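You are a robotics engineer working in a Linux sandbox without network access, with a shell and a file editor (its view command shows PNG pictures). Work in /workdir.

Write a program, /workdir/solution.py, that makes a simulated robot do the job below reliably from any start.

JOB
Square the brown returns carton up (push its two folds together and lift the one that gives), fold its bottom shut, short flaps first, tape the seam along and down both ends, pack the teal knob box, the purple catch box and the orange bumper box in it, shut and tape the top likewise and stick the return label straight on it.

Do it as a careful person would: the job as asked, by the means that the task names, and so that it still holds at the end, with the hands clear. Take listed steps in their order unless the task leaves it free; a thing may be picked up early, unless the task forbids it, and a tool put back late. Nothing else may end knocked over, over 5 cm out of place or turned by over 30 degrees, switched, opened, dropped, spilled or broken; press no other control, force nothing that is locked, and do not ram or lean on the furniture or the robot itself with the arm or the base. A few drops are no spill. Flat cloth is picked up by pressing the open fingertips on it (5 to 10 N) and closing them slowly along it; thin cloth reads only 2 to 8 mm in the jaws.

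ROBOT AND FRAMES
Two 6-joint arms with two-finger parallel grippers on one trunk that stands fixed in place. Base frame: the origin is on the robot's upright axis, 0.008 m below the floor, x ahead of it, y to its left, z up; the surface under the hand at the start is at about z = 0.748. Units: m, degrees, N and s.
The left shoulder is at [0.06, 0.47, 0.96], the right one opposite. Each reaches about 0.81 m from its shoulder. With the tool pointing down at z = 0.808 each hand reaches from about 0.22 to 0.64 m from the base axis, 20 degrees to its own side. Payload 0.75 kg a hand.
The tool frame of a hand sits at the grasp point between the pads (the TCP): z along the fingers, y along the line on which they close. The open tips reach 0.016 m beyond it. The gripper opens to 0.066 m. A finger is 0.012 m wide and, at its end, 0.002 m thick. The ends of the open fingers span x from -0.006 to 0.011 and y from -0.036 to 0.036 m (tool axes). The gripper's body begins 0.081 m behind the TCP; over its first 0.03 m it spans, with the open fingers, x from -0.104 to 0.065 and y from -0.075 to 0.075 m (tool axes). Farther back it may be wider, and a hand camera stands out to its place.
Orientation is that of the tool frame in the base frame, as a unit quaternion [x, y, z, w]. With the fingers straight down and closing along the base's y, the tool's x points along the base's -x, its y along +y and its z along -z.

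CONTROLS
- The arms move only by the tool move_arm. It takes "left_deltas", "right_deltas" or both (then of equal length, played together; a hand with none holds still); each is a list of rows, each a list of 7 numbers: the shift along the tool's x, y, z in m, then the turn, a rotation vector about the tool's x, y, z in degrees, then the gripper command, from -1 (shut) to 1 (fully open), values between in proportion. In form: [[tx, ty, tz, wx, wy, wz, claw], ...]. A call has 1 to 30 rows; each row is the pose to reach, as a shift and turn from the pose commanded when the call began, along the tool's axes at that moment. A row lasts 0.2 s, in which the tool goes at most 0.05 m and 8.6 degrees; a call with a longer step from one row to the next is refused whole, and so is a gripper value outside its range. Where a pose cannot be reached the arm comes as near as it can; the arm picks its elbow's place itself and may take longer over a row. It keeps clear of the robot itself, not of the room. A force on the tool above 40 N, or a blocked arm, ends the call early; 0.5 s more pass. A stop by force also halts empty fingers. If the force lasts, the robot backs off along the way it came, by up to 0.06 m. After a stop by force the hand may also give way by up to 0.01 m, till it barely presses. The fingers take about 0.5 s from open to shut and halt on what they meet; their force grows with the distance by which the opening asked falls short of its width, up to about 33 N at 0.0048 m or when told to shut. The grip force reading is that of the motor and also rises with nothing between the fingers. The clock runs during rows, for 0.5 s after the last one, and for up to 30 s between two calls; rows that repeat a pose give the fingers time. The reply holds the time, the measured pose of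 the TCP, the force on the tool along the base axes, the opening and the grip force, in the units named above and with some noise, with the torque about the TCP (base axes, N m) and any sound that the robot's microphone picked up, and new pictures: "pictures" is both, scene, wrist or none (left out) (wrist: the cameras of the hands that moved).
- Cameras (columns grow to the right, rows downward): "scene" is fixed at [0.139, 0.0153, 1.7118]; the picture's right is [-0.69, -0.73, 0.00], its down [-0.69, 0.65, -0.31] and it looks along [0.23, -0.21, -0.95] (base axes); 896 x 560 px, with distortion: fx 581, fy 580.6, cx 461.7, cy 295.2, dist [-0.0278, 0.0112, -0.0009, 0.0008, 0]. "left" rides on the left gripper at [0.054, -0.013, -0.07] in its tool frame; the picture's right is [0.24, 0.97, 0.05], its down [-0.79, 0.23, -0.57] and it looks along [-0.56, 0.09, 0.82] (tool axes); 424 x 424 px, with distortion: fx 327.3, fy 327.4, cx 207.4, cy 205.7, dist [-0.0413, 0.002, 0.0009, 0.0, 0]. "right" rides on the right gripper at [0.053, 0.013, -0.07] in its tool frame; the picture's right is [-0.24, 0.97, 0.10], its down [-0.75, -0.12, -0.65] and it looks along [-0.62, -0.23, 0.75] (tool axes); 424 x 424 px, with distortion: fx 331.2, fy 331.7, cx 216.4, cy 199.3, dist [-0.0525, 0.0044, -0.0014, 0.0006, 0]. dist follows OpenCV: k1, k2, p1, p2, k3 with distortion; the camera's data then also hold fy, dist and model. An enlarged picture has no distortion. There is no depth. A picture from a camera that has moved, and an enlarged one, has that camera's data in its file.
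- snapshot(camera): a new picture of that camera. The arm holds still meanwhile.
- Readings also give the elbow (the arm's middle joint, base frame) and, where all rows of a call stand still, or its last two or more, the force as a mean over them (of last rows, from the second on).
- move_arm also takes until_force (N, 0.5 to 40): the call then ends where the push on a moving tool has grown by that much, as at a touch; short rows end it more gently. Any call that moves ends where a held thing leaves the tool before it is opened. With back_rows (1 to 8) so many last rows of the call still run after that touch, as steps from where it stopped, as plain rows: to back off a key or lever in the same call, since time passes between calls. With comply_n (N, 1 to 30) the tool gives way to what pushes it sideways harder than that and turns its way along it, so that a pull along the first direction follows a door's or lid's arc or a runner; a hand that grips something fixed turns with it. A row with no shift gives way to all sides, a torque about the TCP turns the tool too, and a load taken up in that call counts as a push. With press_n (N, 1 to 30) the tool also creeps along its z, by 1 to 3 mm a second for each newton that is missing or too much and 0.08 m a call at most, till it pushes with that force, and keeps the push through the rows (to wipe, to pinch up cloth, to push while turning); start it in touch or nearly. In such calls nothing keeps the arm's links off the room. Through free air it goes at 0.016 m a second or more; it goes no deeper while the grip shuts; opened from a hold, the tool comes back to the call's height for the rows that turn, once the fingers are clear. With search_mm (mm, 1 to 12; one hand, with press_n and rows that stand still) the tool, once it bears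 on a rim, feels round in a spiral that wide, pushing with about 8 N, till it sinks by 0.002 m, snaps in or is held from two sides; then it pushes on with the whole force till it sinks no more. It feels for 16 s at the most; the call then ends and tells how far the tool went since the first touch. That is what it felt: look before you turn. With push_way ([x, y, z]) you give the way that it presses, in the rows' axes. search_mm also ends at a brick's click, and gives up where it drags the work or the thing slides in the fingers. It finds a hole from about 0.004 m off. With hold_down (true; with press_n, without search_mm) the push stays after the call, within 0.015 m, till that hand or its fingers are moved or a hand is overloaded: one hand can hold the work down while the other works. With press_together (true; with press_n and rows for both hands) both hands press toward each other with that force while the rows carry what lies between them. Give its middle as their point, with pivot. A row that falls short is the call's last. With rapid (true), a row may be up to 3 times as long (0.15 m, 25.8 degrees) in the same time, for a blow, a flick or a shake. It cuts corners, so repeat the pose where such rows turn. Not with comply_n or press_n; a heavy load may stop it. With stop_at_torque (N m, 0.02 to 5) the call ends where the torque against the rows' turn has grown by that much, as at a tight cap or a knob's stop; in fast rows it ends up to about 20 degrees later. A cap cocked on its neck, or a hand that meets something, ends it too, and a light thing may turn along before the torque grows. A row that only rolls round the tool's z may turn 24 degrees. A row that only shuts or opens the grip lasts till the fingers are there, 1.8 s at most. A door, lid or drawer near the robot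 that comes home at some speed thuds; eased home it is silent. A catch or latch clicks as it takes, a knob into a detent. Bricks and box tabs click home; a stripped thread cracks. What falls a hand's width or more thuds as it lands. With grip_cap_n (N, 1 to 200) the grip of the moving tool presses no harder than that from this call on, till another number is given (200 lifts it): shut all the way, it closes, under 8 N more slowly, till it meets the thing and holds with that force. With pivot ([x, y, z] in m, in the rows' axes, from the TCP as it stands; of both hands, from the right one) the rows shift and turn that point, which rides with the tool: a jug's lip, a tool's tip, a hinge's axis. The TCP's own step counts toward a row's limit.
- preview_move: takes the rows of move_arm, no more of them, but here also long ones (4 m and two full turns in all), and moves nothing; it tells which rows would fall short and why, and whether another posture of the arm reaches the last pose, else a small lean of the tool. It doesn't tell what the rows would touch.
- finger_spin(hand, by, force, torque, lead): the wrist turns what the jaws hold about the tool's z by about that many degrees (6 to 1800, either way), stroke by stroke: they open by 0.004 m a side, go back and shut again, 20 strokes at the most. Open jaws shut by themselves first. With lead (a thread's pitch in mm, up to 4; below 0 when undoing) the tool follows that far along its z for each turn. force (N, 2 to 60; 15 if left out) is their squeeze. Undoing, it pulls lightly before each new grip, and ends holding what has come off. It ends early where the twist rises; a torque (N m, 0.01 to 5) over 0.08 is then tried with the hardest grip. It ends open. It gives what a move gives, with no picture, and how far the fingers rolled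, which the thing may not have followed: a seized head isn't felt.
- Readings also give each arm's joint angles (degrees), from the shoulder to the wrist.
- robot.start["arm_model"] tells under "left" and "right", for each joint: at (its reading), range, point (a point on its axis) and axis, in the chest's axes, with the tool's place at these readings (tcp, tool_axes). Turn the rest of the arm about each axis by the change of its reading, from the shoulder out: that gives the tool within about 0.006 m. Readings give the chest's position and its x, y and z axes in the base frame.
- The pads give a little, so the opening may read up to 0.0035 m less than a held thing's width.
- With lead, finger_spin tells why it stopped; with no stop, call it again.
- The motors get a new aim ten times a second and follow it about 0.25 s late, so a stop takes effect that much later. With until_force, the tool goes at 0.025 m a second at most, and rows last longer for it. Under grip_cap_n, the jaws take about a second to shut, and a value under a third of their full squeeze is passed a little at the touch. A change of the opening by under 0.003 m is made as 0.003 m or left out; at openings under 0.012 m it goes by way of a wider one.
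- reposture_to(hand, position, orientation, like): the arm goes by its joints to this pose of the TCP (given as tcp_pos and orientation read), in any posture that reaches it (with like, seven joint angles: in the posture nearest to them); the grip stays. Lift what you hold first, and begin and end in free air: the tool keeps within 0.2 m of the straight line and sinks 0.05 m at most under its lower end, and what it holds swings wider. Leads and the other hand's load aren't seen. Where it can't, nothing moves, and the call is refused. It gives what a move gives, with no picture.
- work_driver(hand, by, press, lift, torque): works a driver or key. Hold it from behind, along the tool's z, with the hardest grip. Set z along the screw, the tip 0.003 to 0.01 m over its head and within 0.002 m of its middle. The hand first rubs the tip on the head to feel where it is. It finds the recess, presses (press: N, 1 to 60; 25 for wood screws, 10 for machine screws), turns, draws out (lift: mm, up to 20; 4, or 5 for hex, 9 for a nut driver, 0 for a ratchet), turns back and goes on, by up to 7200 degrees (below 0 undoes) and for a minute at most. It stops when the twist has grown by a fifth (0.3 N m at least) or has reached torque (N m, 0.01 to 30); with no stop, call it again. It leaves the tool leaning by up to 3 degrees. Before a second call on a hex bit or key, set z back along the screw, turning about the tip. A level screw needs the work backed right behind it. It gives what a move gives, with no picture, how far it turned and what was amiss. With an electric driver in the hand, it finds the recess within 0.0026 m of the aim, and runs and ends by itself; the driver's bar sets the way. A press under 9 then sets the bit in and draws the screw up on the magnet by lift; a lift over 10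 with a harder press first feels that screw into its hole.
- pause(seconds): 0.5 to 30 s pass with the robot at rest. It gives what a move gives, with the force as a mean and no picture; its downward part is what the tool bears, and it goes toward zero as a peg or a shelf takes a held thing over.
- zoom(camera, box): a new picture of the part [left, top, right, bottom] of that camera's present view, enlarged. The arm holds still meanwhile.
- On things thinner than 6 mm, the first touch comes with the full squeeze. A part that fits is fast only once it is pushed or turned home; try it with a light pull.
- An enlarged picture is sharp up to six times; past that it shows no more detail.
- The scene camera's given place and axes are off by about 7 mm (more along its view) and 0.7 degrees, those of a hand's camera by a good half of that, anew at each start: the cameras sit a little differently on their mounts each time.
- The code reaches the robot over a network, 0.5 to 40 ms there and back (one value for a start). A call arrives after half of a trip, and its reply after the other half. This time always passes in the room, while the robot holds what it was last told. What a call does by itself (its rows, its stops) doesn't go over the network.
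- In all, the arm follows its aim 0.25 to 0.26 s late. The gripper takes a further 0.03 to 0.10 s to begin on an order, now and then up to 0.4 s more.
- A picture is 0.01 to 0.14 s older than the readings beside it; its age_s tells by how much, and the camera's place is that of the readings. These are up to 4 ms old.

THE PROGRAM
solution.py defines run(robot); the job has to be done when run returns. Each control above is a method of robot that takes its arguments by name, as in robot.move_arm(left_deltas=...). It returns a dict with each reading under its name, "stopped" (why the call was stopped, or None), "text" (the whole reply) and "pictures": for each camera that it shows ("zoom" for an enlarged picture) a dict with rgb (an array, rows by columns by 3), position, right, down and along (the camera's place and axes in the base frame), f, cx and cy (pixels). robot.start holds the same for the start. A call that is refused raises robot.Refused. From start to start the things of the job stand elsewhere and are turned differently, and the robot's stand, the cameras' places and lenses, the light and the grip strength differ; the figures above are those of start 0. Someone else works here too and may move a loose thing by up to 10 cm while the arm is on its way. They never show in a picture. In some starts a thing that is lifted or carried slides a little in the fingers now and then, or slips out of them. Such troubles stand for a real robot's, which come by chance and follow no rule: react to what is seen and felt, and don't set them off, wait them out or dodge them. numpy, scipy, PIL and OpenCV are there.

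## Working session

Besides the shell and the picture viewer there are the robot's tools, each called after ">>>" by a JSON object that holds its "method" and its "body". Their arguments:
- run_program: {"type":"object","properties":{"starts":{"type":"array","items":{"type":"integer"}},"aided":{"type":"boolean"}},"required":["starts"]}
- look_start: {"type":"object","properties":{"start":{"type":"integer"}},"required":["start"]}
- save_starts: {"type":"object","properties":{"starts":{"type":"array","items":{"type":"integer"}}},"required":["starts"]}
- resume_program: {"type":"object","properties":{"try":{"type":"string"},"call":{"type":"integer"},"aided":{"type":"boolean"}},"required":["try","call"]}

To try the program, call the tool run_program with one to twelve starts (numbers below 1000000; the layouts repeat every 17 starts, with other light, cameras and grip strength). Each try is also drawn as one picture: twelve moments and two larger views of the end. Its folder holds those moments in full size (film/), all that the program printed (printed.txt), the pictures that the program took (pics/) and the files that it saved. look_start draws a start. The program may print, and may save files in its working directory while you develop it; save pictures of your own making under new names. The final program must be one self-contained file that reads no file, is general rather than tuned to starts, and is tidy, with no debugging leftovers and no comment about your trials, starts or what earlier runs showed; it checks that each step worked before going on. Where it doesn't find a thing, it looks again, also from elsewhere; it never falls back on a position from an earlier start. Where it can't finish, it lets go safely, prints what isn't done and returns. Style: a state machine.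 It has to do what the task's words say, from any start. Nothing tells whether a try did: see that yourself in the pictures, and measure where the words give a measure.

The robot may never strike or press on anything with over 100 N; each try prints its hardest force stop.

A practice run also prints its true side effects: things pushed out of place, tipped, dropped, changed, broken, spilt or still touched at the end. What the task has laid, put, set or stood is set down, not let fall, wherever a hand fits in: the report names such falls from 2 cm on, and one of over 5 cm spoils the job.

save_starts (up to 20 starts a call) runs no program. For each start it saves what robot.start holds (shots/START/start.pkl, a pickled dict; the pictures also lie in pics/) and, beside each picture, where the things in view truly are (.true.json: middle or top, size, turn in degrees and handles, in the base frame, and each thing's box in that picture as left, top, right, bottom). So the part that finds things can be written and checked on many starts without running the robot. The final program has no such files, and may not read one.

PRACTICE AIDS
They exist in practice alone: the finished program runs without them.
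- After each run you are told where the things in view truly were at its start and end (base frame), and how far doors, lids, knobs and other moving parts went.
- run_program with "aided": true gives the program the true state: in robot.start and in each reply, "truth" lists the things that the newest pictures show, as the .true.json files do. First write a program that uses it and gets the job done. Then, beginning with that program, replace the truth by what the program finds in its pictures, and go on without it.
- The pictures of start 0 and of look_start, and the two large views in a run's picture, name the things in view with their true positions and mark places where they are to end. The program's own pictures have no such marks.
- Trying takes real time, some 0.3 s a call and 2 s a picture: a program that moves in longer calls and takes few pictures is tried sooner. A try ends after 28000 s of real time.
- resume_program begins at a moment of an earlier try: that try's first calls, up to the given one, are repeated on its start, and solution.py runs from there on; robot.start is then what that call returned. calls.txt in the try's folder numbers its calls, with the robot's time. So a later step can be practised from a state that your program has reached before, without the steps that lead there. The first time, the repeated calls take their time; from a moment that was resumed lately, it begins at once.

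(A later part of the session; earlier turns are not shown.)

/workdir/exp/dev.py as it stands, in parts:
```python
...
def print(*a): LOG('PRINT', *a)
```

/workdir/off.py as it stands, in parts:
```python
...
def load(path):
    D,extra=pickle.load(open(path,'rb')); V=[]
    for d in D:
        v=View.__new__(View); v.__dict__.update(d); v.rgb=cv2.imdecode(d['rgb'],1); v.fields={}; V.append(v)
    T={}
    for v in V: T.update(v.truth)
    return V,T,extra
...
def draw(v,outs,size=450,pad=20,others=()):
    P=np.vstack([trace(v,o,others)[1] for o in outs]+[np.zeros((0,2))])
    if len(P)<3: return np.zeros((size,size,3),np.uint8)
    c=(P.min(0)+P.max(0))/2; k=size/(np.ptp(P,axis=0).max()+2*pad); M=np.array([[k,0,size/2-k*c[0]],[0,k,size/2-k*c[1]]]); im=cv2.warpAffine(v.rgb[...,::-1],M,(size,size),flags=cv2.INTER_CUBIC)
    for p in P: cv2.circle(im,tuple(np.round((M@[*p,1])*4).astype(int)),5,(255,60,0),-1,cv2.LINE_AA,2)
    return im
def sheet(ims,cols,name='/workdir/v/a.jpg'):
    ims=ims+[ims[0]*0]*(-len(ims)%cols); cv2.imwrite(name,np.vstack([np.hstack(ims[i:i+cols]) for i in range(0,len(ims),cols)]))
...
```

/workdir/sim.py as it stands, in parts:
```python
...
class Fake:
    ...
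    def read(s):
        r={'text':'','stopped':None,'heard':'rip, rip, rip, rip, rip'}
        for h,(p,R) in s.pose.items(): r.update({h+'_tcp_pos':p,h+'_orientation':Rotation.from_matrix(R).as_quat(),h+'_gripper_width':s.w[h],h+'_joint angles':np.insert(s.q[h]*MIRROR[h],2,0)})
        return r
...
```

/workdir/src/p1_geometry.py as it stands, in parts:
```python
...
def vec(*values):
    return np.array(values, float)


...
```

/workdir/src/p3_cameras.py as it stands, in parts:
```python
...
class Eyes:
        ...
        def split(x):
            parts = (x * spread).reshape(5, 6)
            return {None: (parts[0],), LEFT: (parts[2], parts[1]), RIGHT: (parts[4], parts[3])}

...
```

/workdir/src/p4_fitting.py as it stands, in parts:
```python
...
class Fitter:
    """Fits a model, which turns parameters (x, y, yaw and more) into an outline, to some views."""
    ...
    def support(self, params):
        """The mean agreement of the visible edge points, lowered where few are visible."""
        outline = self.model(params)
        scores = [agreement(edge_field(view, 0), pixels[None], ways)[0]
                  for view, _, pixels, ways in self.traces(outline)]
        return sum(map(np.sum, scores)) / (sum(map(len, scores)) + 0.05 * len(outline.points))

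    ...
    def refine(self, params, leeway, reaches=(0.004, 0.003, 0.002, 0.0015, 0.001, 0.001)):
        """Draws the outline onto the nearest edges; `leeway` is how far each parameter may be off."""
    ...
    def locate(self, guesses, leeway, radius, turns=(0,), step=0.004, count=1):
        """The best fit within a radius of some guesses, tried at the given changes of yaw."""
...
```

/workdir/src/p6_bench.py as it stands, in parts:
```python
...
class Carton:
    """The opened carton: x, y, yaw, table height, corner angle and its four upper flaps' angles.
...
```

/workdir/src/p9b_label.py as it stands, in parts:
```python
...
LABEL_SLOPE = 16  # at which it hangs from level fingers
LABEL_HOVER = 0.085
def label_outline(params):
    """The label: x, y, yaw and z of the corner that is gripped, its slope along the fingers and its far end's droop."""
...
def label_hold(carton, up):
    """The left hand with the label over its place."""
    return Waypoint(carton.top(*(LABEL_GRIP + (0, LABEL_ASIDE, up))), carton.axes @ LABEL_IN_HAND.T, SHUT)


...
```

```bash
cd /workdir; cat src/p4_fitting.py src/p6_bench.py
```

```text
# ---------------------------------------------------------------- fitting outlines to pictures

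# Points along a thing's edges, the edges' directions there, and the slabs that may hide them.
Outline = namedtuple("Outline", "points tangents slabs")


@functools.cache
def cube_edges(counts):
    rows = [(np.roll(((2 * i + 1) / count - 1, a, b), axis), np.roll(X, axis))
            for axis, count in enumerate(counts) for i in range(count) for a in (-1, 1) for b in (-1, 1)]
    return tuple(map(np.array, zip(*rows)))


def slab_outline(slab, counts):
    """A slab's edges, with `counts` points on each one that runs along its three axes."""
    points, tangents = cube_edges(counts)
    return Outline(slab.centre + points * slab.half @ slab.axes.T, tangents @ slab.axes.T, [slab])


def line_outline(start, end, count):
    points = start + np.outer((np.arange(count) + 0.5) / count, end - start)
    return Outline(points, np.tile(unit(end - start), (count, 1)), [])


def sheet_outline(slab, counts):
    """The four edges of a thin slab's upper face."""
    corners = [slab.centre + slab.axes @ (slab.half * (a, b, 1)) for a, b in ((1, 1), (-1, 1), (-1, -1), (1, -1))]
    return assemble([line_outline(corners[i - 1], corners[i], counts[1 - i % 2]) for i in range(4)] + [solid(slab)])


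def solid(slab):
    return Outline(np.zeros((0, 3)), np.zeros((0, 3)), [slab])


def ring_outline(centre, radius, count):
    spokes = turn(2, np.arange(count) * 360 / count)
    return Outline(centre + radius * spokes[..., 0], spokes[..., 1], [])


def placed(slab, origin, axes):
    return Slab(origin + axes @ slab.centre, axes @ slab.axes, slab.half)


def assemble(parts, origin=np.zeros(3), axes=np.eye(3)):
    """Joins outlines that are given in a thing's own frame and sets them in the base frame."""
    points, tangents, slabs = zip(*parts)
    return Outline(origin + np.vstack(points) @ axes.T, np.vstack(tangents) @ axes.T,
                   [placed(slab, origin, axes) for slab in itertools.chain(*slabs)])


def edge_field(view, blur):
    """For each pixel, how clearly an edge runs through it, as a vector at twice its angle."""
    blur = round(blur)
    if blur and blur not in view.fields:
        view.fields[blur] = cv2.GaussianBlur(edge_field(view, 0), None, blur)
    elif blur not in view.fields:
        tone = cv2.GaussianBlur(np.log(view.rgb.astype(np.float32) + 25), None, 0.8)
        tone = tone @ np.float32([(0.33, 1.1, -0.8), (0.34, 0, 1.6), (0.33, -1.1, -0.8)])
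        tone[..., 1:] = cv2.GaussianBlur(tone[..., 1:], None, 0.8)
        dx, dy = (cv2.Sobel(tone, -1, *order, scale=1 / 8) for order in ((1, 0), (0, 1)))
        xx, yy, xy = (cv2.GaussianBlur(v.sum(2), None, 0.5) for v in (dx * dx, dy * dy, dx * dy))
        around = cv2.dilate(xx + yy, np.ones((5, 5))) + 4 * np.quantile(xx + yy, 0.4) + 2e-4
        view.fields[0] = np.dstack([yy - xx, -2 * xy]) / around[..., None].astype(np.float32)
    return view.fields[blur]


def trace(view, outline, others):
    """The part of an outline that a view shows: which points, their pixels and their directions there."""
    end_on = abs((unit(outline.points - view.place) * outline.tangents).sum(1)) > 0.95
    seen = view.sees(outline.points, [*outline.slabs, *others]) & ~end_on
    pixels = view.project(outline.points[seen])
    return seen, pixels, unit(view.project(outline.points[seen] + 0.001 * outline.tangents[seen]) - pixels + 1e-9)


def agreement(field, pixels, ways):
    """How well the edges at pixels (tries by points) run along the points' directions."""
    values = cv2.remap(field, pixels.astype(np.float32), None, cv2.INTER_LINEAR)
    return values[..., 0] * (ways[:, 0] ** 2 - ways[:, 1] ** 2) + values[..., 1] * 2 * ways[:, 0] * ways[:, 1]


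def pixels_per_metre(view, outline):
    return view.focal[0] / np.linalg.norm(outline.points.mean(0) - view.place)


class Fitter:
    """Fits a model, which turns parameters (x, y, yaw and more) into an outline, to some views."""

    def __init__(self, model, views, others=()):
        self.model, self.views, self.others = model, views, others

    def traces(self, outline):
        traces = [(view, *trace(view, outline, self.others)) for view in self.views]
        return [t for t in traces if t[1].sum() > 3]

    def support(self, params):
        """The mean agreement of the visible edge points, lowered where few are visible."""
        outline = self.model(params)
        scores = [agreement(edge_field(view, 0), pixels[None], ways)[0]
                  for view, _, pixels, ways in self.traces(outline)]
        return sum(map(np.sum, scores)) / (sum(map(len, scores)) + 0.05 * len(outline.points))

    def doubt(self, params):
        """How much more support another fit may get by chance."""
        return 0.6 / math.sqrt(1 + sum(seen.sum() for _, seen, _, _ in self.traces(self.model(params))))

    def search(self, variants, shifts=np.zeros((1, 3)), blur=0.003, count=1):
        """The best few among variants of the parameters, each tried at all the level shifts."""
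        scores = np.zeros((len(variants), len(shifts)))
        for score, params in zip(scores, variants):
            outline = self.model(params)
            for view, seen, _, ways in self.traces(outline):
                scale = pixels_per_metre(view, outline)
                thin = slice(None, None, 1 + len(ways) * len(shifts) // 100000)
                pixels = view.project(outline.points[seen][thin] + shifts[:, None])
                score += agreement(edge_field(view, blur * scale), pixels, ways[thin]).mean(1) * len(ways) * scale ** 0.5
        best = []
        for flat in np.argsort(-scores, axis=None)[:3000]:
            variant, shift = divmod(flat, len(shifts))
            params = np.r_[variants[variant][:2] + shifts[shift, :2], variants[variant][2:]]
            if all(np.linalg.norm((params - other)[:3] / (0.015, 0.015, 10)) > 1 for other in best):
                best.append(params)
                if len(best) == count:
                    break
        return best

    def refine(self, params, leeway, reaches=(0.004, 0.003, 0.002, 0.0015, 0.001, 0.001)):
        """Draws the outline onto the nearest edges; `leeway` is how far each parameter may be off."""
        free = np.diag(leeway)[leeway > 0]
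        change = np.zeros(len(free))
        for reach in reaches:
            outline = self.model(params + change @ free)
            nudged = np.array([self.model(params + change @ free + 0.01 * step).points for step in free])
            stiffness, pull = np.eye(len(free)), -change
            for view, seen, pixels, ways in self.traces(outline):
                normals = ways[:, ::-1] * (-1, 1)
                width = max(reach * pixels_per_metre(view, outline), 1.2)
                offsets = np.linspace(-2.5, 2.5, 31)[:, None]
                profile = agreement(edge_field(view, 0), pixels + width * offsets[..., None] * normals, ways)
                weights = np.maximum(profile, 0) ** 3 * np.exp(-offsets ** 2 / 2)
                total = weights.sum(0) + 1e-6
                clarity = weights.max(0) / (weights.max(0) + 0.05) / 3
                rates = ((view.project(nudged[:, seen]) - pixels) * normals).sum(2) / (0.01 * width)
                stiffness += rates * clarity @ rates.T
                pull = pull + rates * clarity @ (1.4 * (weights * offsets).sum(0) / total)
            change += np.linalg.solve(stiffness, pull)
        return params + change @ free

    def locate(self, guesses, leeway, radius, turns=(0,), step=0.004, count=1):
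        """The best fit within a radius of some guesses, tried at the given changes of yaw."""
        span = math.ceil(radius / step) * step
        shifts = level_grid((-span, -span), (span + 1e-6,) * 2, 0, step).reshape(-1, 3)
        variants = [guess + by * np.eye(len(guess))[2] for guess in guesses for by in turns]
        return max((self.refine(start, leeway) for start in self.search(variants, shifts, 0.4 * step, count)),
                   key=self.support)


# ---------------------------------------------------------------- the opened carton

CARTON, TABLE = "carton", "table"
LYING, BOTTOM_UP, UPRIGHT = 90, 0, 180  # its postures, by its roll about its length
FAR_END, LEFT_SIDE, NEAR_END, RIGHT_SIDE = SIDES = range(4)  # a quarter turn apart
SHORT_FLAPS, LONG_FLAPS = [FAR_END, NEAR_END], [RIGHT_SIDE, LEFT_SIDE]
END_FACE = HALF_LENGTH + BOARD
TAPE_HALF = vec(END_FACE, 0.024, 0.0003)


class Carton:
    """The opened carton: x, y, yaw, table height, corner angle and its four upper flaps' angles.

    While it lies on a long wall, x and y are those of that wall's middle.
    """

    def __init__(self, posture, params, taped=False):
        self.posture, self.params, self.taped = posture, params, taped
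        self.yaw, self.corner, self.flaps = params[2], params[4], params[5:]
        self.along, self.across = heading(self.yaw), heading(self.yaw + 90)
        self.centre, self.axes = pose_of(params)
        if posture == LYING:
            self.axes = self.axes @ turn(0, 90)
            self.centre += BOARD * Z + HALF_WIDTH * self.axes @ heading(self.corner)
        else:
            self.centre += (HALF_HEIGHT + BOARD / 2 + FLAP * (posture == BOTTOM_UP)) * Z

    def with_params(self, params):
        return Carton(self.posture, params, self.taped)

    def with_flaps(self, sides, angle):
        return self.with_params(np.r_[self.params[:5], np.where(np.isin(SIDES, sides), angle, self.flaps)])

    def part_way(self, other, share):
        """The carton as it is, on a share of the way to another's place."""
        return self.with_params(np.r_[(self.params + share * (other.params - self.params))[:3], self.params[3:]])

    def toward(self, other, share, height):
        """The centre, at a height, and the yaw on a share of the way to another's place."""
        x, y, yaw = self.part_way(other, share).params[:3]
        return vec(x, y, height), yaw

    def top(self, along=0.0, across=0.0, up=0.0):
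        """A point, from the middle of the upper face as it is when shut."""
        return self.centre + self.axes @ vec(along, across, up + HALF_HEIGHT + BOARD / 2)

    def footprint(self, spare=0.02):
        """The space that it takes up when standing, with some to spare."""
        return Slab(self.centre, self.axes, vec(END_FACE + spare, HALF_WIDTH + spare, 0.2))

    def hinge(self, side):
        """The middle of an upper flap's crease, and axes whose x points out of the carton."""
        if side in LONG_FLAPS:
            middle, axes, height = HALF_WIDTH * heading(self.corner + 90 * side - 90), turn(2, 90 * side), HALF_HEIGHT
        else:
            middle, axes = HALF_LENGTH * heading(90 * side), turn(2, self.corner + 90 * side - 90)
            height = HALF_HEIGHT - BOARD
        return self.centre + self.axes @ (middle + axes @ vec(BOARD / 2, 0, height)), self.axes @ axes

    def outline(self):
        parts = [sheet_outline(Slab(self.top(up=0.002), self.axes, TAPE_HALF), (9, 2))] * self.taped
        for side in SIDES:
            hinge, axes = self.hinge(side)
            short = side in SHORT_FLAPS
            length, height, count = (HALF_WIDTH, HALF_HEIGHT - BOARD, 9) if short else (HALF_LENGTH, HALF_HEIGHT, 11)
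            flap, bent = vec(BOARD / 2, length - BOARD * short, FLAP / 2), axes @ turn(1, -self.flaps[side])
            wall = Slab(hinge - height * axes[:, 2], axes, vec(BOARD / 2, length, height))
            parts += [slab_outline(wall, (0, count * (self.posture == UPRIGHT), 6)),
                      slab_outline(Slab(hinge + FLAP / 2 * bent[:, 2], bent, flap), (0, count, 7))]
            if self.posture != UPRIGHT:
                parts.append(slab_outline(Slab(hinge - (2 * height + FLAP / 2) * axes[:, 2], axes, flap), (0, count, 4)))
        return assemble(parts)

    @property
    def slabs(self):
        return self.outline.slabs

    @property
    def looseness(self):
        """What a mishap may have changed in its shape."""
        if self.taped:
            return {}
        return {"corners": range(15, 125, 5)} if self.posture == LYING else {"flaps": np.flatnonzero(self.flaps < FOLDED)}

    def sighted(self, views, others, flaps=(), corners=()):
        """The carton as the views show it, and how well they do (0: not at all).

        The flaps named may be at any angle, and its corner angle any of those given.
        """
        fitter = Fitter(lambda params: self.with_params(params).outline, views, others)
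        leeway = vec(0.01, 0.01, 4, 0, 3, *[3 * (self.posture != LYING and not self.taped)] * 4)

        def swept(params, index, values):
            return fitter.search([np.r_[params[:index], value, params[index + 1:]] for value in values], blur=0.002)[0]

        def settled(params):
            for side in flaps:
                params = swept(params, 5 + side, range(-12, 115, 3))
            return fitter.refine(params, leeway)

        starts = [np.r_[self.params[:4], corner, self.flaps] for corner in corners or [self.corner]]
        fit = settled(fitter.locate(starts, leeway, 0.024, (-3, 0, 3)) if corners else fitter.refine(self.params, leeway))
        for radius, turns, step in ((0.01, (-3, 0, 3), 0.003), (0.03, (-8, -4, 0, 4, 8), 0.005), (0.14, range(-36, 37, 4), 0.008)):
            squared = [np.r_[fit[:4], 90, fit[5:]]] * bool(abs(fit[4] - 90) > 5)
            other = fitter.locate([fit, *squared], leeway, radius, turns, step, 2)
            if fitter.support(other) > fitter.support(fit) + fitter.doubt(other):
                fit = settled(other)
        LOG("carton", fit, fitter.support(fit))
        return self.with_params(fit), fitter.support(fit) * (fitter.support(fit) > 0.18)


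# ---------------------------------------------------------------- the bench

SURVEY_JOINTS = {
    LEFT: [(-60, 15, 107, 77, 42, 29), (-53, 12, 93, 13, 60, -63), (-40, 9, 110, -44, 31, -23),
           (-14, -10, 139, -84, 29, -105), (-31, 29, 60, -59, 60, -119), (-17, 28, 62, -53, 76, -13),
           (-10, 2, 114, -37, 82, -2)],
    RIGHT: [(22, -23, 142, -52, 29, -72), (51, 25, 97, -82, 75, -54), (41, 18, 89, -9, 61, 67),
            (14, 14, 78, 45, 61, 120), (35, 24, 72, 16, 67, 33), (5, 20, 81, 59, 87, -2),
            (10, -30, 150, 78, 39, -5)]}


def block(low, high):
    return Slab((vec(*low) + high) / 2, np.eye(3), (vec(*high) - low) / 2)


def easiest(choices, *ratings):
    """The first choice that is easy by all ratings, else the first whose worst rating is about the best; with that rating."""
    best, best_ease = None, -np.inf
    for choice in choices:
        ease, to_beat = np.inf, best_ease + 0.04
        for rate in ratings:
            if ease > to_beat:
                ease = min(ease, rate(choice))
        if ease > to_beat:
            best, best_ease = choice, ease
        if best_ease >= 0.6:
            break
    return best, best_ease


def alike(params, other, leeway=1):
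    """Whether two places of a thing are much the same."""
    return np.linalg.norm((params - other)[:3] / (0.02, 0.02, 10)) < leeway


def bearing(hand, point):
    """The azimuth of a point from a hand's shoulder."""
    return azimuth_of(point - SHOULDER[hand])


class Bench:
    """What is known of the table and the things on it, and the looking that keeps it true."""

    def __init__(self, mover):
        self.mover, self.eyes = mover, Eyes(mover)
        self.things = things_of_the_job()
        self.table = self.edge = self.own_area = None
        self.views = []  # of the latest look
        self.rivals = []  # how else the carton may have ended up, should the present step go wrong
        mover.obstacles["unknown"] = [block((0.1, -1, 0), (1.3, 1, 0.86)), block((0.6, -1, 0), (1.3, 1, 1))]

    def others(self, *names):
        return [slab for other in self.things if other not in names for slab in self.mover.obstacles.get(other, [])]

    def room(self, slabs, names):
        """The least gap between some slabs and the things named."""
        points = np.vstack([self.things[name].outline.points for name in names])
        return min(distance_to(slab, points).min() for slab in slabs)

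    def box_ease(self, slabs):
        """Rates a space as easy if no box is in it, else as fairly so, since boxes can be moved."""
        return 0.61 - 0.08 * sum(self.room(slabs, [name]) < 0.002 for name in BOXES)

    def note(self, name, thing=None):
        """Records where a thing now is."""
        self.things[name] = thing or self.things[name]
        self.mover.obstacles[name] = self.things[name].slabs
        if name == CARTON:
            self.mover.obstacles.pop(FLAT, None)

    def survey(self, attempt):
        """Looks at the table from all round, calibrates the arms and cameras and finds the things.

        Each further attempt adds views from other places to those of the last one.
        """
        views = self.views = self.views[-17:]
        aside = 8 * sin(80 * attempt) * vec(1, 0, 0, 0, 0, 1)
        for pair in zip(*SURVEY_JOINTS.values()):
            self.mover.travel(hold=2, **{h: [Waypoint(*forward(h, aside + q), OPEN)] for h, q in zip(HANDS, pair)})
            views += [self.eyes.wrist(hand) for hand in HANDS]
        self.park()
        views += [self.eyes.scene(vec(0.47, y, 0.75), 0.29) for y in (0.22, -0.1, -0.42)]
        self.table = table_height(self.eyes.calibrate(views))
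        DUMP("survey", views)
        for name, thing in self.things.items():
            thing.params = None
            if not thing.find(views, self.table, self.others(name)):
                raise Setback(f"the {name} was not found")
            self.note(name)
        foot, facing = self.things[GUIDE].pose
        self.edge = min(table_edge(views, self.table, self.others(GUN)), foot[0] - 0.33,
                        *(self.things[name].outline.points[:, 0].min() for name in BOXES))
        corners = np.vstack([thing.outline.points[:, :2] for thing in self.things.values()])
        self.own_area = cv2.convexHull(np.vstack([corners, corners * (0, 1) + (self.edge, 0)]).astype(np.float32))
        border = max(self.things[name].params[1] for name in BOXES) + 0.06
        self.mover.obstacles[TABLE] = [block((0.15, -1, 0), (1.3, 1, self.table))]
        self.mover.obstacles["unknown"] = [
            placed(Slab(LEAFLET.centre - 0.05 * LEAFLET.axes[:, 2], LEAFLET.axes, vec(0.15, 0.25, 0.05)), foot, facing),
            block((0.15, border, 0), (1.3, 1, self.table + 0.03)),
            block(self.things[LABEL].pose[0] + (-0.03, 0.08, 0), (1.3, 1, self.table + 0.08)),
            block(foot + (-0.05, 0.55, 0), (1.3, 1, self.table + 0.27)),
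            block((foot[0] + 0.2, -1, 0), (1.3, 1, self.table + 0.3))]

    def park(self, hands=HANDS):
        """Folds arms back to where they hide least of the table from the scene camera."""
        spots = level_grid((0.28, -0.6), (0.76, 0.36), 0.75, 0.05)
        goals = {}
        for hand in hands:
            arm = self.mover.arms[hand]
            choices = [vec(waist * MIRROR[hand][0], -35, 125, 0, 80, 0) for waist in range(0, -121, -20)]
            q = min(choices, key=lambda q: behind_balls(self.eyes.overview.place, spots, *arm.balls(q)).sum())
            if rows_apart(q, arm.q) > 2:
                goals[hand] = [Waypoint(*forward(hand, q), arm.claw, bend=1)]
        self.mover.travel(**goals)

    def watch(self, target, hands=HANDS, aside=0, facing=Z):
        """Draws hands back to where their cameras show a place on a face and they hardly hide it."""
        around = target + level_grid((-0.12, -0.12), (0.13, 0.13), 0, 0.04)
        goals = {}
        for hand in hands:
            arm = self.mover.arms[hand]

            def cost(waypoint):
                slant = max(0.55 - unit(waypoint.place + waypoint.axes @ CAMERA_PLACE - target) @ facing, 0)
                q = inverse(hand, waypoint.place, waypoint.axes)
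                hidden = behind_balls(self.eyes.overview.place, around, *arm.balls(q)).mean()
                return 2 * hidden + 3 * slant + abs((q - arm.q) / JOINT_STEP).max() / 60 - self.mover.ease(hand, [waypoint])

            choices = []
            for swing, pitch, distance in itertools.product((-35, -15, 5, 25), (36, 48, 60), (0.3, 0.4, 0.5)):
                azimuth = bearing(hand, target) - MIRROR[hand][0] * (swing + aside)
                axes = aim(azimuth, pitch + 34)
                choices.append(Waypoint(target - distance * aim(azimuth, pitch)[:, 2] - axes @ CAMERA_PLACE, axes, OPEN))
            if self.mover.ease(hand, best := [min(choices, key=cost)]) > 0:
                goals[hand] = best
        self.mover.travel(hold=2, **goals)

    def middle(self, name):
        thing = self.things[name]
        return thing.top() if name == CARTON else np.mean([slab.centre for slab in thing.slabs], axis=0)

    def glance(self, name, hands, **loose):
        """Whether a thing is found in what the scene camera and some hands' cameras now show."""
        thing = self.things[name]
        views = [self.eyes.scene(self.middle(name), 0.3 if name in (FLAT, CARTON, GUN) else 0.2)]
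        self.views = views = views + [self.eyes.wrist(hand) for hand in hands]
        DUMP(name.split()[0], views, thing=thing.params, posture=getattr(thing, "posture", None), taped=getattr(thing, "taped", None), others=self.others(name), loose=loose)
        if name == CARTON:
            thing, support = thing.sighted(views, self.others(name), **loose)
        else:
            support = thing.find(views, self.table, self.others(name))
        if support:
            self.note(name, thing)
        return support > 0

    def look(self, name, hands=HANDS, step_back=False, **loose):
        """Sees where a thing now is; from other places too, where the present views fail or surprise."""
        known, expected = self.things[name], self.things[name].params
        for attempt in range(step_back, 4):
            if attempt > step_back:
                hands = self.mover.empty(HANDS)
            if attempt:
                self.watch(self.middle(name), hands, (0, 0, -20, 20)[attempt])
            if self.glance(name, hands, **loose) and (attempt or alike(self.things[name].params, expected)):
                return self.things[name]
            known.params = expected
            self.note(name, known)
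        raise Setback(f"the {name} was not found")

    def approach(self, name, plan, watching=()):
        """Brings the hands to the start of a plan, made anew as long as the thing is seen to have moved.

        `plan` gives a list of waypoints for each hand; the last such plan is returned.
        A hand that has no part in it is parked, unless it is watching.
        """
        paths = plan()
        for _ in range(4):
            self.park(self.mover.empty(set(HANDS) - {*paths, *watching}))
            self.mover.travel(hold=2, **paths)
            expected, last_paths = self.things[name].params, paths
            found = self.look(name, self.mover.empty([*paths, *watching])).params
            paths = plan()
            if all(self.mover.arms[hand].ready_for(path) for hand, path in paths.items()):
                return paths
            if alike(found, expected, 0.15):
                return last_paths
        raise Setback(f"the {name} does not stay in one place")

    def find_carton(self):
        """Looks which of its possible postures the carton has after a mishap."""
        guesses = [self.things[CARTON], *self.rivals] if CARTON in self.things else self.rivals
        if not guesses:
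            return
        hands, middle = self.mover.empty(HANDS), guesses[-1].centre
        self.watch(middle, hands)
        views = [self.eyes.scene(middle, 0.35), *map(self.eyes.wrist, hands)]
        others = self.others(CARTON, FLAT)
        carton, support = max((guess.sighted(views, others, **guess.looseness) for guess in guesses), key=lambda fit: fit[1])
        flat = self.things[FLAT]
        if guesses[0].posture == LYING and not guesses[0].taped and flat.find(views, self.table, others) > support:
            self.things.pop(CARTON, None)
            self.mover.obstacles.pop(CARTON, None)
            self.note(FLAT)
        else:
            require(support, "the carton was not found")
            self.note(CARTON, carton)
        self.rivals = []

    def lift(self, hand, cargo, height):
        """Makes sure that a hand has got hold of a thing, and lifts it."""
        self.mover.arms[hand].cargo = cargo
        self.mover.check_hold(hand)
        del self.mover.obstacles[cargo.name]
        start = self.mover.arms[hand].waypoint
        rises = ([moved(start, 0.015 * Z), moved(start, 0.035 * Z + by), moved(start, height * Z + by)]
                 for by in [NOUGHT] + [0.025 * heading(way) for way in range(0, 360, 45) if cargo.name in BOXES])
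        self.mover.go(0.08, **{hand: easiest(rises, lambda path: self.mover.ease(hand, path[2:]))[0]})
        self.mover.check_hold(hand)

    def free_hands(self):
        """Sets the carton down, notes what has been dropped, and takes the hands up out of the work."""
        mover = self.mover
        carrying = [hand for hand in HANDS if mover.arms[hand].cargo.name == CARTON and mover.holding(hand)]
        if carrying:
            mover.let_down(carrying)
        for hand, arm in mover.arms.items():
            mover.anchor(hand)
            name = arm.cargo.name
            if name and not mover.holding(hand):
                if name != CARTON:
                    place, axes = arm.pose
                    self.things[name].params = np.r_[(place + axes @ arm.cargo.centre)[:2], self.things[name].params[2:]]
                arm.cargo = EMPTY
                self.note(name)
            if arm.cargo is EMPTY:
                mover.shift(**{hand: 0.008 * Z})
                mover.grip(hand, OPEN if mover.opening(hand) > 0.001 else SHUT, grip_cap_n=200)
        for hand, arm in mover.arms.items():
            backs = [moved(arm.waypoint, 0.005 * Z - by * arm.pose[1][:, 2] * (arm.cargo is EMPTY)) for by in (0.05, 0.02)]
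            rises = [[back, moved(back, up * Z)] for back in backs for up in (0.01, 0.03, 0.07, 0.12, 0.17)]
            if mover.clearance(hand, arm.q) < SAFE_GAP:
                mover.go(0.08, **{hand: easiest(rises, lambda path: mover.ease(hand, path[1:]))[0]})
```

```bash
cd /workdir; cat > /tmp/a.py <<'E'
exec(open('/workdir/off.py').read())
ims=[]
for f in ('runs/093_start306/look_733_carton.pkl','runs/093_start306/look_806_carton.pkl'):
    V,T,ex=load(f)
    c=Carton(ex['posture'],ex['thing'],ex['taped'])
    x,y,z=label_hold(c,0.002).place
    fit=vec(x-.008,y-.004,c.yaw+1.5,z,0,0)
    for v in V:
        print(Fitter(label_outline,[v]).support(fit))
        ims.append(draw(v,[label_outline(fit)],450,60))
sheet(ims,3)
E
python3 - < /tmp/a.py; grep -h "label (" runs/09[0-3]*/log.txt | grep " 0 0 0)" | awk '{print $NF}' | sort -n | tr '\n' ' '; echo;  grep -h "\] label (" runs/09[0-3]*/log.txt | grep -v " 0 0 0)" | awk '{print $NF}' | sort -n | tr '\n' ' '
```

```text
0.3200804106955552
0.21327697795327807
0.15480777020648961
0.5024472136168955
0.20918888555213092
0.058669744613965395
0.189 0.195 0.207 0.208 0.229 0.244 0.252 0.257 0.261 0.262 0.272 0.28 0.281 0.281 0.286 0.307 0.318 0.359 0.504 0.55 0.556 0.556 0.579 0.588 0.598 0.6 0.609 0.61 0.625 0.634 0.636 0.645 0.648 0.649 0.651 0.653 0.658 0.661 0.667 0.67 0.672 0.675 0.678 0.686 0.697 0.698 0.704 0.706 0.706 0.707 0.707 0.735 0.741 0.742 0.746 0.765 0.773 0.779 0.788 0.806 
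0.339 0.457 0.533 0.545 0.553 0.566 0.579 0.583 0.591 0.594 0.616 0.632 0.632 0.634 0.642 0.645 0.653 0.654 0.657 0.659 0.677 0.697 
```

View /workdir/v/a.jpg

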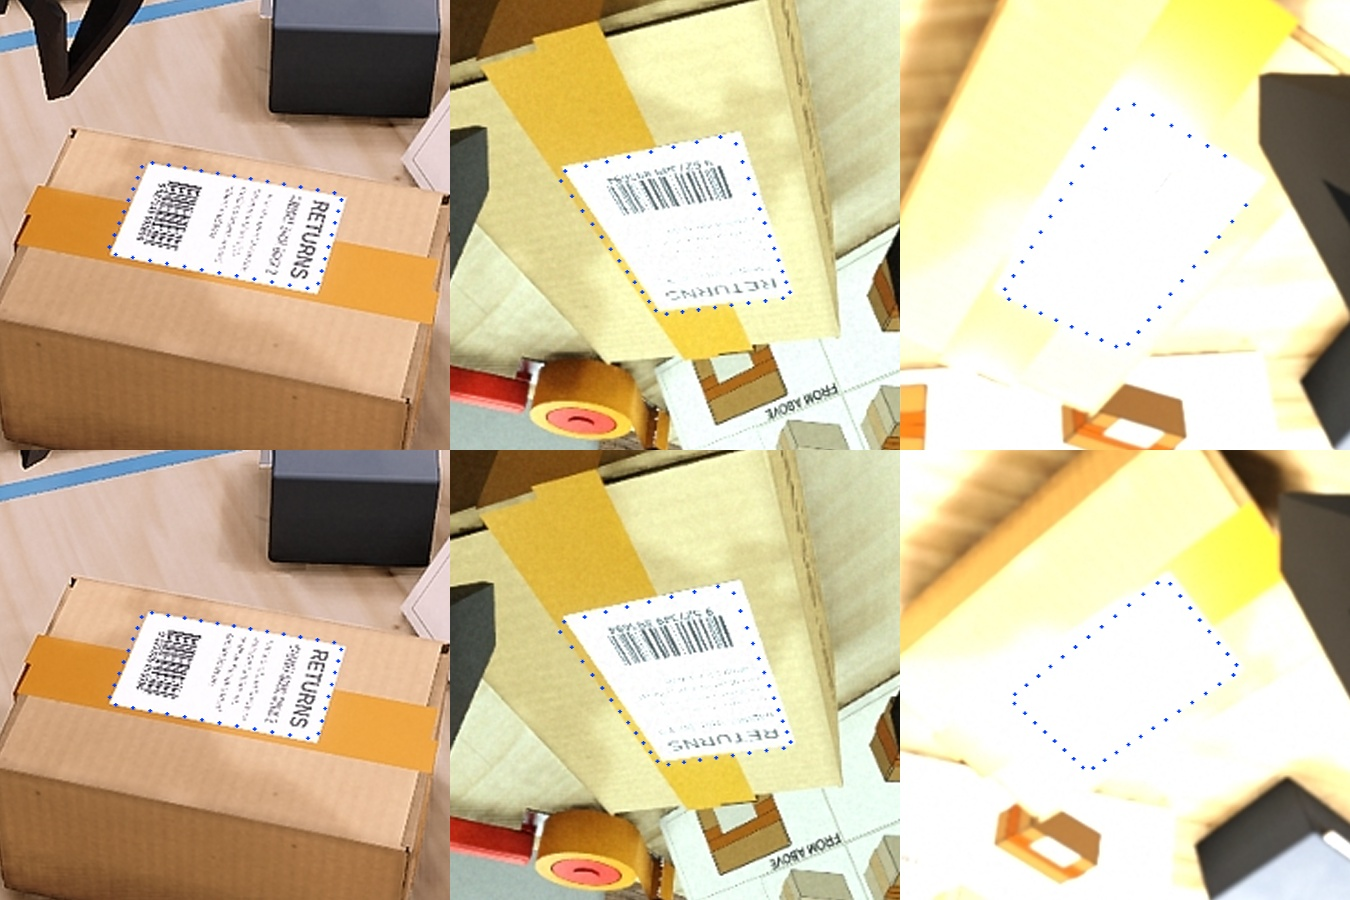

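```bash
cd /workdir; cat > exp/t_label.py <<'E'
exec(open('/workdir/off.py').read())
import re
def score(V,c,hanging):
    x, y, z = label_hold(c, LABEL_HOVER * hanging + 0.002).place
    fitter = Fitter(label_outline, V)
    free = vec(1, 1, 1, *[hanging] * 3); lee=vec(0.01, 0.01, 4, 0.004, 8, 6) * free
    fit = fitter.locate([vec(x, y, c.yaw, z, slope * hanging, 5 * hanging) for slope in (10, LABEL_SLOPE, 22)[:1+2*hanging]], lee, 0.021, range(-24, 25, 3), 0.003, 2)
    per=[Fitter(label_outline,[v]).support(fit) for v in V]
    per2=[(f:=Fitter(label_outline,[v])).support(f.refine(fit,lee/5,(0.002,0.001,0.001))) for v in V]
    return f"{fitter.support(fit):.2f}/{max(per):.2f}/{max(per2):.2f}"
for d in sorted(glob.glob('runs/093*')):
    log=open(d+'/log.txt').read()
    lab=[(int(m[1]),not m[2].endswith('0 0 0')) for m in re.finditer(r'\[(\d+) \d+\] label \((.*?)\)',log)]
    if not lab: continue
    out=[d[-3:]]
    for n,h in lab[:4]:
        V,T,ex=load(f'{d}/look_{n:03d}_carton.pkl'); c=Carton(ex['posture'],ex['thing'],ex['taped'])
        out.append(('H' if h else 'L')+score(V,c,h))
    neg=[f for f in sorted(glob.glob(d+'/look_*_carton.pkl')) if int(f.split('_')[-2])<lab[0][0]][-1]
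    V,T,ex=load(neg); c=Carton(ex['posture'],ex['thing'],ex['taped'])
    out+=['| noL',score(V,c,0),'noH',score(V,c,1)]
    V,T,ex=load(f'{d}/look_{lab[1][0]:03d}_carton.pkl'); c=Carton(ex['posture'],ex['thing'],ex['taped'])
    out+=['lyingH',score([V[0],V[2]],c,1)]
    print(*out,flush=True)
E
python3 - < exp/t_label.py
```

```text
301 H0.57/0.69/0.69 L0.70/0.75/0.82 L0.66/0.73/0.82 | noL 0.15/0.18/0.28 noH 0.27/0.46/0.46 lyingH 0.31/0.51/0.51
303 H0.66/0.75/0.78 L0.60/0.81/0.82 L0.71/0.76/0.82 | noL 0.10/0.19/0.20 noH 0.27/0.55/0.55 lyingH 0.34/0.56/0.56
304 H0.54/0.65/0.72 L0.66/0.80/0.80 L0.68/0.80/0.80 | noL 0.22/0.24/0.24 noH 0.21/0.30/0.31 lyingH 0.39/0.64/0.64
306 H0.34/0.51/0.52 L0.36/0.51/0.82 L0.23/0.38/0.81 L0.19/0.30/0.80 | noL 0.04/0.14/0.23 noH 0.26/0.38/0.38 lyingH 0.14/0.15/0.16
307 H0.57/0.70/0.72 L0.55/0.64/0.78 L0.64/0.76/0.77 | noL 0.20/0.25/0.25 noH 0.25/0.26/0.26 lyingH 0.34/0.45/0.47
308 H0.55/0.60/0.68 L0.61/0.71/0.82 L0.69/0.79/0.80 | noL 0.19/0.26/0.26 noH 0.17/0.20/0.20 lyingH 0.21/0.29/0.30
309 H0.58/0.72/0.74 L0.65/0.75/0.81 L0.73/0.79/0.84 | noL 0.14/0.21/0.22 noH 0.18/0.23/0.27 lyingH 0.24/0.27/0.25
312 H0.64/0.71/0.74 L0.63/0.79/0.82 L0.70/0.76/0.82 | noL 0.16/0.21/0.25 noH 0.17/0.35/0.35 lyingH 0.32/0.43/0.43
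314 H0.59/0.66/0.73 L0.65/0.72/0.83 L0.74/0.82/0.83 | noL 0.21/0.24/0.24 noH 0.16/0.24/0.27 lyingH 0.24/0.43/0.45
315 H0.64/0.79/0.79 L0.71/0.79/0.83 L0.81/0.83/0.83 | noL 0.18/0.23/0.32 noH 0.23/0.30/0.31 lyingH 0.40/0.66/0.66
316 H0.46/0.52/0.53 L0.75/0.74/0.83 L0.74/0.76/0.83 | noL 0.23/0.24/0.27 noH 0.15/0.23/0.23 lyingH 0.20/0.24/0.25
```

```bash
cd /workdir; cat src/p3_cameras.py; W=170 ./F 306 0 60 | head -40
```

```text
# ---------------------------------------------------------------- cameras

PLAN_LOW, PLAN_HIGH = vec(0.12, -0.8), vec(0.85, 0.45)  # corners of the area that is searched


class View:
    """A picture with its camera's pose, and the balls of the arms that may hide things in it."""

    def __init__(self, picture, hand=None, read_joints=None, claws=None):
        self.rgb = np.ascontiguousarray(picture["rgb"], np.uint8)
        self.focal = vec(picture["f"], picture.get("fy", picture["f"]))
        self.middle = vec(picture["cx"], picture["cy"])
        self.distortion = vec(*picture.get("dist", [0] * 5))
        left, _, right = np.linalg.svd(np.column_stack([picture[k] for k in ("right", "down", "along")]))
        self.stated = self.place, self.axes = vec(*picture["position"]), left @ right
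        self.hand, self.read_joints, self.claws = hand, read_joints, claws
        self.balls = np.zeros((0, 3)), np.zeros(0)
        self.fields = {}

    def corrected(self, mount, offset=None):
        """The camera's true pose, given the errors of its mount and of its arm's joints."""
        place, axes = self.stated
        if self.hand is None:
            return place + mount[:3], to_matrix(mount[3:]) @ axes
        q = self.read_joints[self.hand]
        tips, hand_axes = forward(self.hand, np.array([q, q + offset]))
        return (tips[1] + hand_axes[1] @ ((place - tips[0]) @ hand_axes[0] + mount[:3]),
                hand_axes[1] @ to_matrix(mount[3:]) @ hand_axes[0].T @ axes)

    def project(self, points):
        local = (points - self.place) @ self.axes
        xy = np.clip(local[..., :2] / np.maximum(local[..., 2:], 1e-3), -1.3, 1.3)
        square = (xy ** 2).sum(-1, keepdims=True)
        k1, k2, p1, p2, _ = self.distortion
        skew = vec(p2, p1)
        bent = xy * (1 + k1 * square + k2 * square ** 2 + 2 * (xy @ skew)[..., None]) + square * skew
        return bent * self.focal + self.middle

    def sees(self, points, slabs=()):
        """Which points lie in the picture and behind neither the robot nor one of the slabs."""
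        pixels = self.project(points)
        seen = ((pixels > 3) & (pixels < vec(*self.rgb.shape[1::-1]) - 4)).all(-1)
        seen &= ~behind_balls(self.place, points, self.balls[0], 1.15 * self.balls[1])
        return seen & ~behind_slabs(self.place, points, [SHOULDER_PLATE, *slabs])


def sample(image, pixels):
    """Values of an image at a two-dimensional array of pixel positions."""
    return cv2.remap(image, pixels.astype(np.float32), None, cv2.INTER_LINEAR,
                     borderMode=cv2.BORDER_REPLICATE)


def behind_balls(eye, points, centres, radii):
    rays, centres = points - eye, centres - eye
    lengths = np.linalg.norm(rays, axis=-1, keepdims=True)
    along = rays / lengths @ centres.T
    nearest = np.clip(along, 0, lengths)
    squares = (centres ** 2).sum(1)
    return ((squares - 2 * along * nearest + nearest ** 2 < radii ** 2) & (squares > 1.5 * radii ** 2)).any(-1)


def behind_slabs(eye, points, slabs):
    rays = unit(eye - points)
    hidden = np.zeros(points.shape[:-1], bool)
    for slab in slabs:
        start, way = (points - slab.centre) @ slab.axes, rays @ slab.axes + 1e-12
        ends = (np.multiply.outer((-1, 1), np.ones_like(way)) * (slab.half - 1e-4) - start) / way
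        hidden |= ends.max(0).min(-1) > np.maximum(ends.min(0).max(-1), 0)
    return hidden


def level_grid(low, high, height, step):
    """Points of a level rectangle: x grows down the rows and y along the columns."""
    x, y = np.meshgrid(np.arange(low[0], high[0], step), np.arange(low[1], high[1], step), indexing="ij")
    return np.dstack([x, y, np.full_like(x, height)])


def plan_view(views, height):
    """The table from far above, blended from the views; what lies at `height` comes out sharp."""
    step, far = 0.006, 100.0
    grid = level_grid(PLAN_LOW, PLAN_HIGH, height, step)
    total, weights = 0, 1e-3
    for view in views:
        rays = view.place - grid
        detail = view.focal[0] * rays[..., 2] / (rays ** 2).sum(2)
        inside = cv2.blur(cv2.erode(view.sees(grid).astype(np.float32), np.ones((7, 7))), (7, 7))
        pixels, weight = (cv2.resize(coarse, None, fx=4, fy=4) for coarse in (view.project(grid), inside * detail))
        total, weights = total + sample(view.rgb, pixels) * weight[..., None], weights + weight[..., None]
    return View(dict(rgb=total / weights, f=4 * far / step, cx=1.5, cy=1.5, position=(*PLAN_LOW, height + far),
                     right=Y, down=X, along=-Z))


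def track_features(views):
    """Features seen in three views or more: for each sighting its track, its view and its ray."""
    low, step, height = vec(0.15, -0.75, 0), 0.001, 0.76
    grid = level_grid(low, (0.95, 0.6), height, step)
    sift, matcher = cv2.SIFT_create(2500, contrastThreshold=0.008), cv2.BFMatcher()
    found = []
    for view in views:
        flat = sample(cv2.cvtColor(view.rgb, cv2.COLOR_RGB2GRAY), view.project(grid))
        mask = cv2.resize(view.sees(grid[4::8, 4::8]).astype(np.uint8), flat.shape[::-1])
        keys, looks = sift.detectAndCompute(flat, cv2.erode(mask, np.ones((9, 9))))
        spots = np.array([(k.pt[1] * step, k.pt[0] * step, height) for k in keys]).reshape(-1, 3) + low
        local = (spots - view.place) @ view.axes
        found.append((spots, local / local[:, 2:], looks, vec(*(k.angle for k in keys))))
    first = np.cumsum([0] + [len(f[0]) for f in found])
    links = [np.zeros((0, 2), int)]
    for i, j in itertools.combinations(range(len(views)), 2):
        (spots_i, rays_i, looks_i, turns_i), (spots_j, rays_j, looks_j, turns_j) = found[i], found[j]
        if min(len(spots_i), len(spots_j)) < 12 or views[i].hand is views[j].hand is None:
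            continue
        a, b = np.array([(m.queryIdx, m.trainIdx) for m, rival in matcher.knnMatch(looks_i, looks_j, k=2)
                         if m.distance < 0.75 * rival.distance], int).reshape(-1, 2).T
        near = (np.linalg.norm(spots_i[a] - spots_j[b], axis=1) < 0.18) & (abs(wrap(turns_i[a] - turns_j[b])) < 20)
        if near.sum() < 10:
            continue
        a, b = a[near], b[near]
        agree = cv2.findEssentialMat(rays_i[a, :2], rays_j[b, :2], np.eye(3), cv2.RANSAC, 0.999, 0.003)[1]
        if agree is not None and agree.sum() >= 9:
            links.append(np.c_[first[i] + a, first[j] + b][agree[:, 0] > 0])
    links = np.vstack(links)
    track = connected_components(coo_matrix((np.ones(len(links)), links.T), (first[-1],) * 2))[1]
    source = np.repeat(np.arange(len(views)), np.diff(first))
    sightings = np.bincount(track)
    distinct = np.bincount(np.unique(np.c_[track, source], axis=0)[:, 0])
    keep = ((sightings >= 3) & (sightings == distinct))[track]
    return (np.unique(track[keep], return_inverse=True)[1], source[keep],
            unit(np.vstack([f[1] for f in found])[keep]))


class Eyes:
    """Takes pictures and knows the errors of the cameras' stated poses."""

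    def __init__(self, mover):
        self.mover = mover
        self.mount = np.zeros(6)
        self.overview = self.view(mover.robot.start["pictures"]["scene"])

    def view(self, picture, hand=None):
        joints = {h: self.mover.read_joints(h) for h in HANDS}
        claws = {h: claw_for(self.mover.opening(h)) for h in HANDS}
        return self.correct(View(picture, hand, joints, claws))

    def correct(self, view):
        arms = self.mover.arms
        errors = (arms[view.hand].mount, arms[view.hand].offset) if view.hand else (self.mount,)
        view.place, view.axes = view.corrected(*errors)
        balls = [arm_balls(h, view.read_joints[h] + arms[h].offset, view.claws[h], arms[h].cargo.balls) for h in HANDS]
        view.balls = tuple(map(np.concatenate, zip(*balls)))
        return view

    def wrist(self, hand):
        return self.view(self.mover.robot.snapshot(camera=hand)["pictures"][hand], hand)

    def scene(self, centre, radius):
        """The scene camera's enlarged view of a ball of space."""
        whole = self.overview
        size = vec(*whole.rgb.shape[1::-1]) - 1
        half = whole.focal * radius / np.linalg.norm(centre - whole.place)
        middle = np.clip(whole.project(centre), 20, size - 20)
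        box = [int(v) for v in np.clip([middle - half, middle + half], 0, size).ravel()]
        return self.view(self.mover.robot.zoom(camera="scene", box=box)["pictures"]["zoom"])

    def calibrate(self, views):
        """Fits the joint and camera errors under which all views agree; returns the features' places."""
        track, source, rays = track_features(views)
        if len(track) < 150:
            raise Setback("the pictures share too few features")
        spread = np.r_[[0.006] * 3, [0.5] * 3, ([1, 1, 1, 2, 2, 3] + [0.004] * 3 + [0.3] * 3) * 2]
        sharpness = vec(*(500 if view.hand else 1500 for view in views))[source]
        gather = coo_matrix((np.ones(len(track)), (track, np.arange(len(track))))).tocsr()

        def split(x):
            parts = (x * spread).reshape(5, 6)
            return {None: (parts[0],), LEFT: (parts[2], parts[1]), RIGHT: (parts[4], parts[3])}

        def intersect(x, weights):
            places, axes = map(np.array, zip(*(view.corrected(*split(x)[view.hand]) for view in views)))
            ways = np.einsum("nij,nj->ni", axes[source], rays)
            across = np.eye(3) - ways[:, :, None] * ways[:, None, :]
            pull = across * weights[:, None, None] ** 2
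            points = np.linalg.solve((gather @ pull.reshape(-1, 9)).reshape(-1, 3, 3) + 1e-6 * np.eye(3),
                                     (gather @ np.einsum("nij,nj->ni", pull, places[source]))[..., None])[..., 0]
            seen = points[track] - places[source]
            depths = np.maximum((seen * ways).sum(1), 0.1)
            return points, depths, np.einsum("nij,nj->ni", across, seen) * (sharpness / depths)[:, None]

        x, trust, weights = np.zeros(len(spread)), np.ones(len(track)), np.full(len(track), 1000.0)
        for tolerance in (60, 30, 15, 8, 4, 2, 1.5, 1, 1, 1):
            for _ in range(3):
                points, depths, misses = intersect(x, weights)
                trust = 1 / np.sqrt(1 + (misses ** 2).sum(1) / tolerance ** 2)
                weights = trust * sharpness / depths
            x = least_squares(lambda x: np.r_[(intersect(x, weights)[2] * trust[:, None]).ravel(), x],
                              x, max_nfev=3, x_scale=10.0).x
        fits = trust > 0.6
        for hand in (None, *HANDS):
            useful = sum(fits[source == i].sum() >= 12 for i, view in enumerate(views) if view.hand == hand)
            if useful < (4 if hand else 1):
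                raise Setback(f"the {hand or 'scene'} camera could not be calibrated")
        self.mount, = split(x)[None]
        for hand, arm in self.mover.arms.items():
            arm.q = arm.q + split(x)[hand][1] - arm.offset
            arm.mount, arm.offset = split(x)[hand]
        for view in (self.overview, *views):
            self.correct(view)
        LOG("calib", np.bincount(source, fits).astype(int), np.median(np.linalg.norm(misses, axis=1)), self.mount, [a.offset for a in self.mover.arms.values()])
        return points[np.bincount(track, fits) >= 3]


0 == SURVEY
28 FAIL calibrate<survey<survey ('the right camera could not be calibrated')
29 T | [.357 -.201 .75] y-76 t0
29 == RECOVER
35 == SURVEY
```

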